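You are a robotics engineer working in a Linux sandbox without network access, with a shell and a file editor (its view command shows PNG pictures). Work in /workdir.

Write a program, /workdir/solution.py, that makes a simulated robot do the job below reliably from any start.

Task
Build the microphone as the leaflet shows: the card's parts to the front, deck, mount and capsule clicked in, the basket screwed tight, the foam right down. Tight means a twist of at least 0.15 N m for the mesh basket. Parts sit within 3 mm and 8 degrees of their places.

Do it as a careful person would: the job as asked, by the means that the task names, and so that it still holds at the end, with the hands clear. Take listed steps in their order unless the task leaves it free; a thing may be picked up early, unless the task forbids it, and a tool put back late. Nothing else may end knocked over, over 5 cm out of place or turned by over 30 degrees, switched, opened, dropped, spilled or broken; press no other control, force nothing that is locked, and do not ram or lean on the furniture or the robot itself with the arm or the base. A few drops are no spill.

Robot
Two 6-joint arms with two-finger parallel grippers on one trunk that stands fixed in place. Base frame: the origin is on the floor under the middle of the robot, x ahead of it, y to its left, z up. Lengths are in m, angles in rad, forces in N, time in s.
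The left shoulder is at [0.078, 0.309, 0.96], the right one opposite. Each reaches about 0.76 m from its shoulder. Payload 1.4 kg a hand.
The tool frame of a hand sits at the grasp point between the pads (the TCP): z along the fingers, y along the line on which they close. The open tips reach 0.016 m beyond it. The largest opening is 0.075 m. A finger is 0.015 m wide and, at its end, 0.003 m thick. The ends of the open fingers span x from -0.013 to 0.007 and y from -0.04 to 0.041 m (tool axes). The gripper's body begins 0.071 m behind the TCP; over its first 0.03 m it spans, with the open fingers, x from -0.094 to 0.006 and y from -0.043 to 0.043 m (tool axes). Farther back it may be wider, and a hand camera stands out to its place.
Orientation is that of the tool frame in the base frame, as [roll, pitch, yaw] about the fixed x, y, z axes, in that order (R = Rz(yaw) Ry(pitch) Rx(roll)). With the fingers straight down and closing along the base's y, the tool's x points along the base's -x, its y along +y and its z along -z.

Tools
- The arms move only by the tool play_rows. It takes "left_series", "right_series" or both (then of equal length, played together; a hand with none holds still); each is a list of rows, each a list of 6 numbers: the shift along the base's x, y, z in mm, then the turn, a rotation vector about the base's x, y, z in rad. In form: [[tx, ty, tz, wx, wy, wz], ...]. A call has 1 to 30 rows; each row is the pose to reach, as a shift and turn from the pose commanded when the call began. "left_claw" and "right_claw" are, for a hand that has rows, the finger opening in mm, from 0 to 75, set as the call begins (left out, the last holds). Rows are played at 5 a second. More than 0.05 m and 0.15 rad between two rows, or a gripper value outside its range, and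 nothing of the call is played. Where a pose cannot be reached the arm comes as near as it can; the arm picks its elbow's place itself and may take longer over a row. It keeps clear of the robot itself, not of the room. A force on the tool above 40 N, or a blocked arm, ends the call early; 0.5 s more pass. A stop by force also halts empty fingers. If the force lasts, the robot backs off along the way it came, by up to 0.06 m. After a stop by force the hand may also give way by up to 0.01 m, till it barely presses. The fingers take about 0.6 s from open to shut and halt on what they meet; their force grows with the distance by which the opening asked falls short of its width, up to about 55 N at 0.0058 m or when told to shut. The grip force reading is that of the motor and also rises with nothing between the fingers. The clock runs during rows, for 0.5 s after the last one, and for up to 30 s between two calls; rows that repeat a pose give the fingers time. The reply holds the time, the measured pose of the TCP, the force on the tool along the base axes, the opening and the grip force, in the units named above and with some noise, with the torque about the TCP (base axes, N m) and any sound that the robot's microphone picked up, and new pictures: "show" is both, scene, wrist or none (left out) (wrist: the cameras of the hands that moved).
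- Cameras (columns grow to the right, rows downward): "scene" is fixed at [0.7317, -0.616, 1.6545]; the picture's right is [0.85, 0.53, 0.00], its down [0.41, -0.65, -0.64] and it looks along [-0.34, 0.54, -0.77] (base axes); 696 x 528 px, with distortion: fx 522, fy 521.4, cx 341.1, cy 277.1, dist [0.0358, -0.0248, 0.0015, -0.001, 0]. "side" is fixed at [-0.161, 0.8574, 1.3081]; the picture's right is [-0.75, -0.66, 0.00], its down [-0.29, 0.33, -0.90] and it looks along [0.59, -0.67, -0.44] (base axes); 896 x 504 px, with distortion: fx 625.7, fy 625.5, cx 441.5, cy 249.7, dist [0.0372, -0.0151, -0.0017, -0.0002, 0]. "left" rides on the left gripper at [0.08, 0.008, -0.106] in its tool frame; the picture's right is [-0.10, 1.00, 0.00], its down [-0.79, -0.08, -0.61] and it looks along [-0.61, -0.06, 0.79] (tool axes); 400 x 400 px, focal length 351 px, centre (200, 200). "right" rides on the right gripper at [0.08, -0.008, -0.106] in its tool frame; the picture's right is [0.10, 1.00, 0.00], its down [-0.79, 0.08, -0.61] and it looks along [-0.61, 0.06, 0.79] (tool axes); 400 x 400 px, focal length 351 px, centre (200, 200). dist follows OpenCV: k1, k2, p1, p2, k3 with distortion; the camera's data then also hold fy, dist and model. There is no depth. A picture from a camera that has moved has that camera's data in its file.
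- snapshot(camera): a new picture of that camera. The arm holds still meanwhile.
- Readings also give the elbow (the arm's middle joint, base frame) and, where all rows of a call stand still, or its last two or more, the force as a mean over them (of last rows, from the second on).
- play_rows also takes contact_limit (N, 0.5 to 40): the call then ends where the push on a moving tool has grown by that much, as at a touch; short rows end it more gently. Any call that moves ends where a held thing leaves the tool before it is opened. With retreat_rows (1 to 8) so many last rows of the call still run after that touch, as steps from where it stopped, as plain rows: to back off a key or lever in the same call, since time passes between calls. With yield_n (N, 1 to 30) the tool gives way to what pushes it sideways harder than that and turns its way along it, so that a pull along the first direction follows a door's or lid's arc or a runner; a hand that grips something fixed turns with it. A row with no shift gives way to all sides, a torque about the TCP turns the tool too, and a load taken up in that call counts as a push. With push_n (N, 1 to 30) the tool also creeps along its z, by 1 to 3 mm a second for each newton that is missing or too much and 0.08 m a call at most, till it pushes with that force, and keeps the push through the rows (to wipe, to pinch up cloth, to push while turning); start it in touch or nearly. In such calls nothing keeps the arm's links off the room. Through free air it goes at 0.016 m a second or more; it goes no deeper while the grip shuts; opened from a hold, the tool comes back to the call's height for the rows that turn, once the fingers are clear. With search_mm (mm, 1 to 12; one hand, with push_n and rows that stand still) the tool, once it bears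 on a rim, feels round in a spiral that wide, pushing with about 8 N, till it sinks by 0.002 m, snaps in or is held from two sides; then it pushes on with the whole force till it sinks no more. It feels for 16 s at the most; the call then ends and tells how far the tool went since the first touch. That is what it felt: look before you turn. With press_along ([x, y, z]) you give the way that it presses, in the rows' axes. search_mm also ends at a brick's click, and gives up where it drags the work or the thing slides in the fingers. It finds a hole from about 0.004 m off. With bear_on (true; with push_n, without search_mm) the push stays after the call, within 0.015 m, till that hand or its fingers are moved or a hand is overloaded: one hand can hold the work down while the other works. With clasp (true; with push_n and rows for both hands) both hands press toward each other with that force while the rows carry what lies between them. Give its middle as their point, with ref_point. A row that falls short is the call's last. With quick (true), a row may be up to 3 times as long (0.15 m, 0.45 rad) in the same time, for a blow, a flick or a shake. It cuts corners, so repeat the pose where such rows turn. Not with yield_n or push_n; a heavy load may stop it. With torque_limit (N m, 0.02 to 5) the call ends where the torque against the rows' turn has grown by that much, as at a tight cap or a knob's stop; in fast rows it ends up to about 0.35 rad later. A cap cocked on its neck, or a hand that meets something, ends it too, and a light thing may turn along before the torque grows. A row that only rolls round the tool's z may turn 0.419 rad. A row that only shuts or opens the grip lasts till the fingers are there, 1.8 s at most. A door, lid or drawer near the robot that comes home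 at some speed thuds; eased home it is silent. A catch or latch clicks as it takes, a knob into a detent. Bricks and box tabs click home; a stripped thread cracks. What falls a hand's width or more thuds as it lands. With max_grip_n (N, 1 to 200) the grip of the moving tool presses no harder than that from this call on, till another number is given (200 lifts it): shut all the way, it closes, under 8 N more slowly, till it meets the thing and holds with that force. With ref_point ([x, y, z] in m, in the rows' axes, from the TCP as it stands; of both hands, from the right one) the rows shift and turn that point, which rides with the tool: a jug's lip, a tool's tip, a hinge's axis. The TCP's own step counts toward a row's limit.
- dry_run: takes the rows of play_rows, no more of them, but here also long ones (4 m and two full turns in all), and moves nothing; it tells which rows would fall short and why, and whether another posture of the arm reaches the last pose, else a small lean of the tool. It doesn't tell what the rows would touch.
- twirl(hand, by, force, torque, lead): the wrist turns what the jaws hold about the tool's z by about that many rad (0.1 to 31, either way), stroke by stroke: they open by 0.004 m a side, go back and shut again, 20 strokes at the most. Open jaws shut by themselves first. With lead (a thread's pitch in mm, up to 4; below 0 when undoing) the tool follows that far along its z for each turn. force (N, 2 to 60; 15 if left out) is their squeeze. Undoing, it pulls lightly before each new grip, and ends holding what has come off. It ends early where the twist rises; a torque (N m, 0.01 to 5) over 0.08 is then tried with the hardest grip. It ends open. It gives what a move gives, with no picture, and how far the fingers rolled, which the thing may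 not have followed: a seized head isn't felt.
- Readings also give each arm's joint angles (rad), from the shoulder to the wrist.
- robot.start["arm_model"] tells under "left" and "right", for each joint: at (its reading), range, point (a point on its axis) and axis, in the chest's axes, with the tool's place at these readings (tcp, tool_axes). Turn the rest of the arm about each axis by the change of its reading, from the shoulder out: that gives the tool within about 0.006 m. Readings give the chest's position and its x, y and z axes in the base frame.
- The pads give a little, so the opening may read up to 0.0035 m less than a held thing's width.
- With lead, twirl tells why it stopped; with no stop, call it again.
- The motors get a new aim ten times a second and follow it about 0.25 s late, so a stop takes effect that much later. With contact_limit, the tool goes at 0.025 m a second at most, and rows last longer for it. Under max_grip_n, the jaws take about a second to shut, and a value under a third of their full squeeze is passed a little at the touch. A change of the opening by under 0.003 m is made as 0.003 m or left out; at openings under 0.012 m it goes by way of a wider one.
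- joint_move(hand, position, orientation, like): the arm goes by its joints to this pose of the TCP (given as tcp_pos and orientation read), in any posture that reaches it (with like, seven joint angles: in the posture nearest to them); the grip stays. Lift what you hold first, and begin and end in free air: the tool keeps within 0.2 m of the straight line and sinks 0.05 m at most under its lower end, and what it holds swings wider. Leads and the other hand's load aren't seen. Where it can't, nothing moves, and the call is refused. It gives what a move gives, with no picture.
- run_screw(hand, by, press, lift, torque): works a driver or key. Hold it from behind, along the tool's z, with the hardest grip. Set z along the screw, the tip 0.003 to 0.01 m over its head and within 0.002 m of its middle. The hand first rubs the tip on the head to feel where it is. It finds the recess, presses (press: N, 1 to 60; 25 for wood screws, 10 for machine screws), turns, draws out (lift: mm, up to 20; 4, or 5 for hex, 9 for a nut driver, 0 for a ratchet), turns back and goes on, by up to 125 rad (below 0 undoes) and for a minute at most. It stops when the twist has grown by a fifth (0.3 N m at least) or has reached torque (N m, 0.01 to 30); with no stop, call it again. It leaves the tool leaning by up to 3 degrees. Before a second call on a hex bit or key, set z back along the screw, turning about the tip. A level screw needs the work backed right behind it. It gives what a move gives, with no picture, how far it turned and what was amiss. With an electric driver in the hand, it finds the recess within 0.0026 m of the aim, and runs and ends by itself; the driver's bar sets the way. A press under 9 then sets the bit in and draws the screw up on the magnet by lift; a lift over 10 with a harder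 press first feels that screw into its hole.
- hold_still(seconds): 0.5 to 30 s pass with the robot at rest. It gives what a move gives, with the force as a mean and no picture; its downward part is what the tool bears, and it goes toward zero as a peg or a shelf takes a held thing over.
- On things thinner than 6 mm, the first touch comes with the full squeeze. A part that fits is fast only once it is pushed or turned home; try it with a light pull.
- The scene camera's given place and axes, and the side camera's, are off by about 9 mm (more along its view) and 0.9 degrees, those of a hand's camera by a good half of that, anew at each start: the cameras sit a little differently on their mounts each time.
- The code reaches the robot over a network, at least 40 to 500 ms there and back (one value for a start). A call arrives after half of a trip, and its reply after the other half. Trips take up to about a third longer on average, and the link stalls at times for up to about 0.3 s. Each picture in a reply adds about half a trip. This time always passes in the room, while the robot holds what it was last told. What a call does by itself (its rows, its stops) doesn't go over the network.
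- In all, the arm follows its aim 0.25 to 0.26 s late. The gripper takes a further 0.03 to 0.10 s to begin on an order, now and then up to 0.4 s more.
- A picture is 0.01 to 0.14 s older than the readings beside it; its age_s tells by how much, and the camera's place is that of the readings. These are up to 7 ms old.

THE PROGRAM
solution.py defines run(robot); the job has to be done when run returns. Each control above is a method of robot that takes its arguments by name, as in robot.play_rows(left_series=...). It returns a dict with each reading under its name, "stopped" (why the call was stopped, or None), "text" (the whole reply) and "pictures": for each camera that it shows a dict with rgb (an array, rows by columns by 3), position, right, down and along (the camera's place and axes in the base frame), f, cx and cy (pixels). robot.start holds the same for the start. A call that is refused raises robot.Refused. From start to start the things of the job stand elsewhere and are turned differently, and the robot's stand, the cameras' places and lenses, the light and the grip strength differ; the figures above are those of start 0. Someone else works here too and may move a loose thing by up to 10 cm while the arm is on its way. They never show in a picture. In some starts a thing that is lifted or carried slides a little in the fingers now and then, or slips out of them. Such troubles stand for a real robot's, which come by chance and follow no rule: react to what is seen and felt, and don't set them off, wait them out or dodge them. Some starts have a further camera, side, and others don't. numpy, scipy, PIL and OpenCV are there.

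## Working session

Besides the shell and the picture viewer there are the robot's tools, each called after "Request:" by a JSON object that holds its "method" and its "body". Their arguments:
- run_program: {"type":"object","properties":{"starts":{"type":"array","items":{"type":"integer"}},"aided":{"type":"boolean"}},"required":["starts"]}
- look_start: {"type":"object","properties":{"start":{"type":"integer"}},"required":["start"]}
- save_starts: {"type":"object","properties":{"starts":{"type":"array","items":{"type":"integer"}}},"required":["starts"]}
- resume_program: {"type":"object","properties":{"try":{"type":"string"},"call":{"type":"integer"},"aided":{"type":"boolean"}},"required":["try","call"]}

Start 0 reads:
clock: 0.0
left_tcp_pos: [0.2837, 0.4283, 0.9926]
left_orientation: [3.14, -0.021, -3.128]
left_contact_force: [-0.4, 1.0, 0.3]
left_wrist_torque: [0.01, 0.0, -0.01]
left_grip_width: 0.0749
left_gripper_force: 0.0
left_joint angles: [-0.443, 0.112, 0.0, 1.662, 1.386, 1.581, -0.431]
left_elbow: [0.1049, 0.3208, 1.2221]
right_tcp_pos: [0.2346, -0.493, 0.9927]
right_orientation: [-3.135, -0.014, 3.128]
right_contact_force: [0.8, 0.7, -0.9]
right_wrist_torque: [-0.03, -0.01, 0.02]
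right_grip_width: 0.0749
right_gripper_force: 0.0
right_joint angles: [-0.716, 0.08, 0.0, 1.693, 1.374, 1.585, -0.702]
right_elbow: [0.0911, -0.3271, 1.223]
chest position: [-0.0001, 0.0001, 0.9601]
chest axes: [[1.0, -0.0002, 0.0], [0.0002, 1.0, 0.0], [0.0, 0.0, 1.0]]
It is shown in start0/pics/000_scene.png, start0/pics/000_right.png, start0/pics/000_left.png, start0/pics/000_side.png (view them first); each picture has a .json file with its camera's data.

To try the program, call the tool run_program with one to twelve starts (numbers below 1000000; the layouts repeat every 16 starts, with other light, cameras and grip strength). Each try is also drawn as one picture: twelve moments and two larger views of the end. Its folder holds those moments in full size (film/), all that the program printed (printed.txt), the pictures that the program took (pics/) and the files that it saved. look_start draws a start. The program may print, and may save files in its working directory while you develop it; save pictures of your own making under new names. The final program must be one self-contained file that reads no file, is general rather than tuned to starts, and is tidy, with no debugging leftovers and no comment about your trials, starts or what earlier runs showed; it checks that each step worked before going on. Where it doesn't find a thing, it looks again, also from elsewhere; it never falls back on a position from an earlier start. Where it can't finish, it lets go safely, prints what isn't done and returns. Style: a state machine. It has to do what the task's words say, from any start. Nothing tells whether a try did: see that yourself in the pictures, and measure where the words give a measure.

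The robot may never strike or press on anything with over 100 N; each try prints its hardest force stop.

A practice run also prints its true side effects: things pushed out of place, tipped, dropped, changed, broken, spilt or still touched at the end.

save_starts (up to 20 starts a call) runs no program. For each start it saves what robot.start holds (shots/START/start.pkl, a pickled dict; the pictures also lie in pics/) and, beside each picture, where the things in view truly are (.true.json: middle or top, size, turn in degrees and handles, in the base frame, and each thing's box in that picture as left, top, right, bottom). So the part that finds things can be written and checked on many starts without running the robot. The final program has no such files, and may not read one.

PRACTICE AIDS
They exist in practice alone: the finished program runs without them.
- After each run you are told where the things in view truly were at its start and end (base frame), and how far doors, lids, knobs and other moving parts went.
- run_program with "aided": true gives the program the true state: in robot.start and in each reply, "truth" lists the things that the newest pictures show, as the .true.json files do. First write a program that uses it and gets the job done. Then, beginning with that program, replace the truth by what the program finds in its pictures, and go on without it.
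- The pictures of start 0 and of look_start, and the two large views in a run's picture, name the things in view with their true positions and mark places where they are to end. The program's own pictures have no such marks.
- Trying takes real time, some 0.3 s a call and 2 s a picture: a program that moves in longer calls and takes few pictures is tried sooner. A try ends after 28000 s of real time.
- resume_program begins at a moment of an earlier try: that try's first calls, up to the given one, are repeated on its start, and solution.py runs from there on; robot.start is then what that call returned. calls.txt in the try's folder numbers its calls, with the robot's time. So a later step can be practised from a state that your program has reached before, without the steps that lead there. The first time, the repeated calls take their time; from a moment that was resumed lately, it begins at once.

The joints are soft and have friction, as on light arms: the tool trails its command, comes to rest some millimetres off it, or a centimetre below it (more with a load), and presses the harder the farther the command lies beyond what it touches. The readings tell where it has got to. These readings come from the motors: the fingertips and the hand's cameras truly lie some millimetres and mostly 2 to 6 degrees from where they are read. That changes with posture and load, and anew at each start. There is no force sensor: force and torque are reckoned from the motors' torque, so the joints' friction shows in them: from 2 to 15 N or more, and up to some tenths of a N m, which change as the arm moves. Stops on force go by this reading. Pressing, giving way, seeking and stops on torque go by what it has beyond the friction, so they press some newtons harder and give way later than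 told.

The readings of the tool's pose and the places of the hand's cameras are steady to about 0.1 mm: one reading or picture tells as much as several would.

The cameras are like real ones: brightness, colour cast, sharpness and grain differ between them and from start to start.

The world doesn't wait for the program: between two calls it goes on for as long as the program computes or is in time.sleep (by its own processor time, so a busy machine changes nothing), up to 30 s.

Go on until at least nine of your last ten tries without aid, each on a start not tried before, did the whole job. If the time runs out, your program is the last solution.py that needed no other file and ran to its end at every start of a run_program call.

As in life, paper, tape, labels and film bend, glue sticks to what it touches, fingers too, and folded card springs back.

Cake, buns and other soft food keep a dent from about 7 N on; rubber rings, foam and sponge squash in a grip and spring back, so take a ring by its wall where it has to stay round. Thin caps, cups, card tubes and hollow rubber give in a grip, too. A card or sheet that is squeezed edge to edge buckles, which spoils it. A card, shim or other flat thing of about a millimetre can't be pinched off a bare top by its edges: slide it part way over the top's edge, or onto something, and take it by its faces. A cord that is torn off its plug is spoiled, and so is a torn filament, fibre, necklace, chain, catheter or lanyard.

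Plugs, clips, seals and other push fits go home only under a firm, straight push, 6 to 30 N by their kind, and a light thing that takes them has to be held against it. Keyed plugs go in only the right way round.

```bash
cd /workdir; ls -laR . | head -60; cat start0/pics/*.json; nproc; free -g; python3 -V; pip list 2>/dev/null
```

```text
.:
total 16
drwxr-xr-x  4 agent agent 4096 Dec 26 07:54 .
drwxr-xr-x 22 root  root  4096 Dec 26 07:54 ..
drwxr-xr-x  2 agent agent 4096 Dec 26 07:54 pics
drwxr-xr-x  3 agent agent 4096 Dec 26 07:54 start0

./pics:
total 8
drwxr-xr-x 2 agent agent 4096 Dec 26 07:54 .
drwxr-xr-x 4 agent agent 4096 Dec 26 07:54 ..

./start0:
total 12
drwxr-xr-x 3 agent agent 4096 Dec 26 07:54 .
drwxr-xr-x 4 agent agent 4096 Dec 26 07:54 ..
drwxr-xr-x 2 agent agent 4096 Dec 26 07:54 pics

./start0/pics:
total 1648
drwxr-xr-x 2 agent agent   4096 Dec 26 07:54 .
drwxr-xr-x 3 agent agent   4096 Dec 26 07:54 ..
-rw-r--r-- 1 agent agent    196 Jan  1  1970 000_left.json
-rw-r--r-- 1 agent agent 196820 Jan  1  1970 000_left.png
-rw-r--r-- 1 agent agent    199 Jan  1  1970 000_right.json
-rw-r--r-- 1 agent agent 202652 Jan  1  1970 000_right.png
-rw-r--r-- 1 agent agent    275 Jan  1  1970 000_scene.json
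-rw-r--r-- 1 agent agent 576672 Jan  1  1970 000_scene.png
-rw-r--r-- 1 agent agent    277 Jan  1  1970 000_side.json
-rw-r--r-- 1 agent agent 676377 Jan  1  1970 000_side.png
{"position": [0.2052, 0.435, 1.101], "right": [0.0826, 0.9965, 0.0004], "down": [0.8003, -0.0666, 0.5959], "along": [0.5939, -0.0489, -0.803], "f": 351.1, "cx": 200.0, "cy": 200.0, "age_s": 0.017}{"position": [0.1566, -0.4993, 1.1004], "right": [-0.0843, 0.9964, -0.0055], "down": [0.796, 0.0706, 0.6011], "along": [0.5994, 0.0463, -0.7992], "f": 351.1, "cx": 200.0, "cy": 200.0, "age_s": 0.031}{"position": [0.7317, -0.616, 1.6545], "right": [0.8472, 0.5312, 0.0], "down": [0.4092, -0.6527, -0.6376], "along": [-0.3387, 0.5402, -0.7704], "f": 522.0, "cx": 341.1, "cy": 277.1, "fy": 521.4, "dist": [0.0358, -0.0248, 0.0015, -0.001, 0], "model": "radial", "age_s": 0.081}{"position": [-0.161, 0.8574, 1.3081], "right": [-0.7508, -0.6605, 0.0], "down": [-0.2904, 0.33, -0.8982], "along": [0.5933, -0.6744, -0.4396], "f": 625.7, "cx": 441.5, "cy": 249.7, "fy": 625.5, "dist": [0.0372, -0.0151, -0.0017, -0.0002, 0], "model": "radial", "age_s": 0.057}2
               total        used        free      shared  buff/cache   available
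Mem:               3           0           3           0           0           3
Swap:              0           0           0
Python 3.13.15
```

View /workdir/start0/pics/000_scene.png

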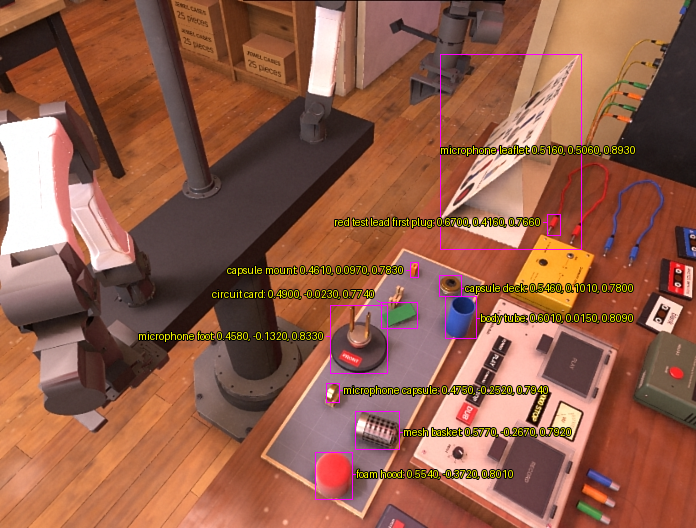

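View /workdir/start0/pics/000_side.png

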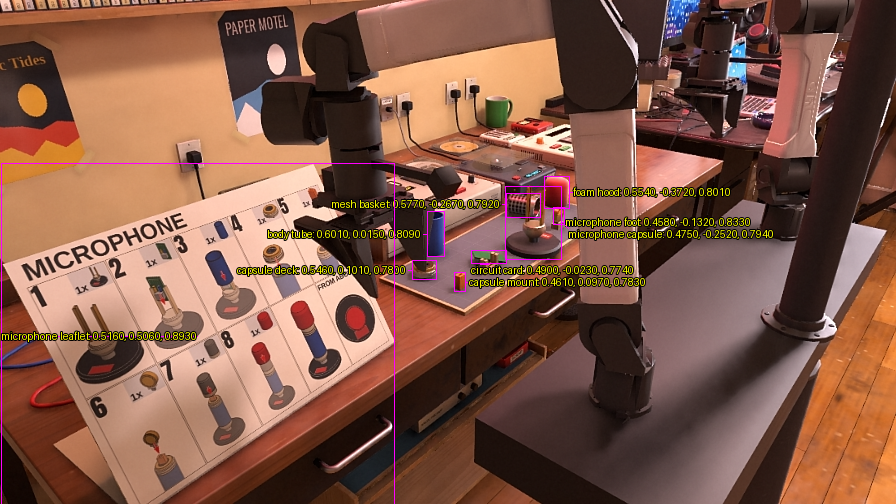

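View /workdir/start0/pics/000_left.png

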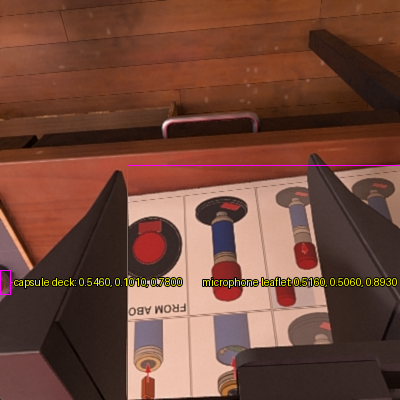

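View /workdir/start0/pics/000_right.png

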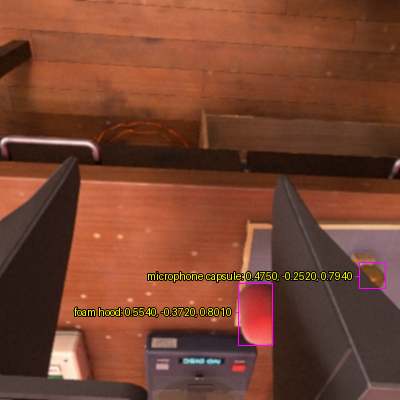

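Request:
{"method": "save_starts", "body": {"starts": [0,1,2,3,4,5,6,7,8,9,10,11,12,13,14,15]}}

```text
shots/0: start.pkl, pics/000_scene.true.json, pics/000_right.true.json, pics/000_left.true.json, pics/000_side.true.json
shots/1: start.pkl, pics/000_scene.true.json, pics/000_right.true.json, pics/000_left.true.json, pics/000_side.true.json
shots/2: start.pkl, pics/000_scene.true.json, pics/000_right.true.json, pics/000_left.true.json, pics/000_side.true.json
shots/3: start.pkl, pics/000_scene.true.json, pics/000_right.true.json, pics/000_left.true.json, pics/000_side.true.json
shots/4: start.pkl, pics/000_scene.true.json, pics/000_right.true.json, pics/000_left.true.json, pics/000_side.true.json
shots/5: start.pkl, pics/000_scene.true.json, pics/000_right.true.json, pics/000_left.true.json, pics/000_side.true.json
shots/6: start.pkl, pics/000_scene.true.json, pics/000_right.true.json, pics/000_left.true.json, pics/000_side.true.json
shots/7: start.pkl, pics/000_scene.true.json, pics/000_right.true.json, pics/000_left.true.json, pics/000_side.true.json
shots/8: start.pkl, pics/000_scene.true.json, pics/000_right.true.json, pics/000_left.true.json, pics/000_side.true.json
shots/9: start.pkl, pics/000_scene.true.json, pics/000_right.true.json, pics/000_left.true.json, pics/000_side.true.json
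shots/10: start.pkl, pics/000_scene.true.json, pics/000_right.true.json, pics/000_left.true.json, pics/000_side.true.json
shots/11: start.pkl, pics/000_scene.true.json, pics/000_right.true.json, pics/000_left.true.json, pics/000_side.true.json
shots/12: start.pkl, pics/000_scene.true.json, pics/000_right.true.json, pics/000_left.true.json, pics/000_side.true.json
shots/13: start.pkl, pics/000_scene.true.json, pics/000_right.true.json, pics/000_left.true.json, pics/000_side.true.json
shots/14: start.pkl, pics/000_scene.true.json, pics/000_right.true.json, pics/000_left.true.json, pics/000_side.true.json
shots/15: start.pkl, pics/000_scene.true.json, pics/000_right.true.json, pics/000_left.true.json, pics/000_side.true.json
```

```bash
cd /workdir; ls -R shots | head -40; cat shots/0/pics/*scene*.true.json 2>/dev/null || find shots/0 -name '*.true.json'; python3 -c "
import cv2, scipy, numpy, PIL; print(cv2.__version__, scipy.__version__, numpy.__version__, PIL.__version__)"; python3 -c "import matplotlib; print(matplotlib.__version__)"; python3 -c "import torch"; python3 -c "import sklearn"; which gcc g++ cc
```

```text
shots:
0
1
10
11
12
13
14
15
2
3
4
5
6
7
8
9

shots/0:
pics
start.pkl

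shots/0/pics:
000_left.json
000_left.png
000_left.true.json
000_right.json
000_right.png
000_right.true.json
000_scene.json
000_scene.png
000_scene.true.json
000_side.json
000_side.png
000_side.true.json

shots/1:
pics
start.pkl

{"time_s": 0.0, "things": [{"name": "microphone foot", "centre": [0.458, -0.132, 0.833], "size": [0.112, 0.112, 0.128], "yaw": 5.0, "tilt": 0, "foot_top_z": [0.769, 0.897], "box": [330, 305, 387, 373]}, {"name": "circuit card", "centre": [0.49, -0.023, 0.774], "size": [0.032, 0.014, 0.066], "yaw": -39.0, "tilt": 104, "foot_top_z": [0.759, 0.789], "box": [381, 302, 417, 328]}, {"name": "body tube", "centre": [0.601, 0.015, 0.809], "size": [0.046, 0.046, 0.08], "yaw": -53.0, "tilt": 0, "foot_top_z": [0.769, 0.849], "box": [445, 296, 476, 338]}, {"name": "foam hood", "centre": [0.554, -0.372, 0.801], "size": [0.058, 0.058, 0.064], "yaw": -170.0, "tilt": 0, "foot_top_z": [0.769, 0.832], "box": [315, 452, 352, 499]}, {"name": "capsule deck", "centre": [0.546, 0.101, 0.78], "size": [0.046, 0.046, 0.022], "yaw": -88.0, "tilt": 0, "foot_top_z": [0.769, 0.791], "box": [439, 275, 461, 296]}, {"name": "capsule mount", "centre": [0.461, 0.097, 0.783], "size": [0.016, 0.011, 0.029], "yaw": -88.0, "tilt": 0, "foot_top_z": [0.769, 0.798], "box": [410, 262, 418, 277]}, {"name": "microphone capsule", "centre": [0.475, -0.252, 0.794], "size": [0.032, 0.01, 0.043], "yaw": -88.0, "tilt": 0, "foot_top_z": [0.773, 0.816], "box": [326, 383, 339, 402]}, {"name": "mesh basket", "centre": [0.577, -0.267, 0.792], "size": [0.046, 0.046, 0.07], "yaw": 13.0, "tilt": 90, "foot_top_z": [0.769, 0.815], "box": [355, 411, 399, 449]}, {"name": "microphone leaflet", "centre": [0.516, 0.506, 0.893], "size": [0.42, 0.193, 0.265], "yaw": -86.0, "tilt": 0, "foot_top_z": [0.76, 1.025],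 "box": [440, 54, 581, 249]}, {"name": "red test lead first plug", "centre": [0.67, 0.416, 0.766], "size": [0.014, 0.014, 0.078], "yaw": 180.0, "tilt": 90, "foot_top_z": [0.757, 0.776], "box": [547, 214, 560, 235]}]}4.12.0 1.16.1 2.3.5 12.3.0Traceback (most recent call last):
  File "<string>", line 1, in <module>
    import matplotlib; print(matplotlib.__version__)
    ^^^^^^^^^^^^^^^^^
ModuleNotFoundError: No module named 'matplotlib'
Traceback (most recent call last):
  File "<string>", line 1, in <module>
    import torch
ModuleNotFoundError: No module named 'torch'
Traceback (most recent call last):
  File "<string>", line 1, in <module>
    import sklearn
ModuleNotFoundError: No module named 'sklearn'
which: no gcc in (/usr/local/sbin:/usr/local/bin:/usr/sbin:/usr/bin:/sbin:/bin)
which: no g++ in (/usr/local/sbin:/usr/local/bin:/usr/sbin:/usr/bin:/sbin:/bin)
which: no cc in (/usr/local/sbin:/usr/local/bin:/usr/sbin:/usr/bin:/sbin:/bin)
```

```bash
cd /workdir; cat > /tmp/a.py <<'E'
import json,pickle,numpy as np,cv2
for s in range(16):
    print('---',s)
    th={}
    for c in ['scene','side','left','right']:
        try:
            for t in json.load(open(f'shots/{s}/pics/000_{c}.true.json'))['things']: th[t['name']]=t
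        except Exception as e: print('no',c)
    for n,t in th.items():
        print(f"{n:28s}",t['centre'],t['size'],t['yaw'],t['tilt'],t['foot_top_z'],{k:v for k,v in t.items() if k not in('name','centre','size','yaw','tilt','foot_top_z','box')})
d=pickle.load(open('shots/0/start.pkl','rb'))
for k,v in d.items():
    if k!='pictures': print(k,v)
print({k:{a:(b if a!='rgb' else b.shape) for a,b in v.items()} for k,v in d['pictures'].items()})
E
python3 /tmp/a.py
```

```text
--- 0
microphone foot              [0.458, -0.132, 0.833] [0.112, 0.112, 0.128] 5.0 0 [0.769, 0.897] {}
circuit card                 [0.49, -0.023, 0.774] [0.032, 0.014, 0.066] -39.0 104 [0.759, 0.789] {}
body tube                    [0.601, 0.015, 0.809] [0.046, 0.046, 0.08] -53.0 0 [0.769, 0.849] {}
foam hood                    [0.554, -0.372, 0.801] [0.058, 0.058, 0.064] -170.0 0 [0.769, 0.832] {}
capsule deck                 [0.546, 0.101, 0.78] [0.046, 0.046, 0.022] -88.0 0 [0.769, 0.791] {}
capsule mount                [0.461, 0.097, 0.783] [0.016, 0.011, 0.029] -88.0 0 [0.769, 0.798] {}
microphone capsule           [0.475, -0.252, 0.794] [0.032, 0.01, 0.043] -88.0 0 [0.773, 0.816] {}
mesh basket                  [0.577, -0.267, 0.792] [0.046, 0.046, 0.07] 13.0 90 [0.769, 0.815] {}
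microphone leaflet           [0.516, 0.506, 0.893] [0.42, 0.193, 0.265] -86.0 0 [0.76, 1.025] {}
red test lead first plug     [0.67, 0.416, 0.766] [0.014, 0.014, 0.078] 180.0 90 [0.757, 0.776] {}
--- 1
microphone foot              [0.489, 0.031, 0.833] [0.112, 0.112, 0.128] -15.0 0 [0.769, 0.897] {}
circuit card                 [0.495, 0.178, 0.774] [0.032, 0.014, 0.066] 69.0 104 [0.759, 0.789] {}
body tube                    [0.437, 0.233, 0.809] [0.046, 0.046, 0.08] -11.0 0 [0.769, 0.849] {}
foam hood                    [0.483, -0.203, 0.801] [0.058, 0.058, 0.064] -51.0 0 [0.769, 0.832] {}
capsule deck                 [0.591, 0.204, 0.78] [0.046, 0.046, 0.022] -103.0 0 [0.769, 0.791] {}
capsule mount                [0.486, 0.225, 0.783] [0.016, 0.011, 0.029] -92.0 0 [0.769, 0.798] {}
microphone capsule           [0.474, -0.125, 0.794] [0.032, 0.01, 0.043] -92.0 0 [0.773, 0.816] {}
mesh basket                  [0.573, -0.114, 0.792] [0.046, 0.046, 0.07] 99.0 90 [0.769, 0.815] {}
microphone leaflet           [0.539, 0.558, 0.893] [0.42, 0.193, 0.265] -88.0 0 [0.76, 1.025] {}Traceback (most recent call last):
  File "/tmp/a.py", line 10, in <module>
    print(f"{n:28s}",t['centre'],t['size'],t['yaw'],t['tilt'],t['foot_top_z'],{k:v for k,v in t.items() if k not in('name','centre','size','yaw','tilt','foot_top_z','box')})
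                                 ~^^^^^^^^
KeyError: 'size'
```

```bash
cd /workdir; mkdir -p v; python3 -c "
import cv2,numpy as np
im=cv2.imread('shots/0/pics/000_side.png')
cv2.imwrite('v/a.png',cv2.resize(im[160:504,0:410],None,fx=3.2,fy=3.2,interpolation=cv2.INTER_CUBIC))
im=cv2.imread('shots/0/pics/000_scene.png')
cv2.imwrite('v/b.png',cv2.resize(im[240:520,270:500],None,fx=4,fy=4,interpolation=cv2.INTER_CUBIC))
ims=[cv2.imread(f'shots/{s}/pics/000_scene.png') for s in range(16)]
print([i.shape for i in ims])
"
```

```text
[(528, 696, 3), (528, 696, 3), (528, 696, 3), (528, 696, 3), (528, 696, 3), (528, 696, 3), (528, 696, 3), (528, 696, 3), (528, 696, 3), (528, 696, 3), (528, 696, 3), (528, 696, 3), (528, 696, 3), (528, 696, 3), (528, 696, 3), (528, 696, 3)]
```

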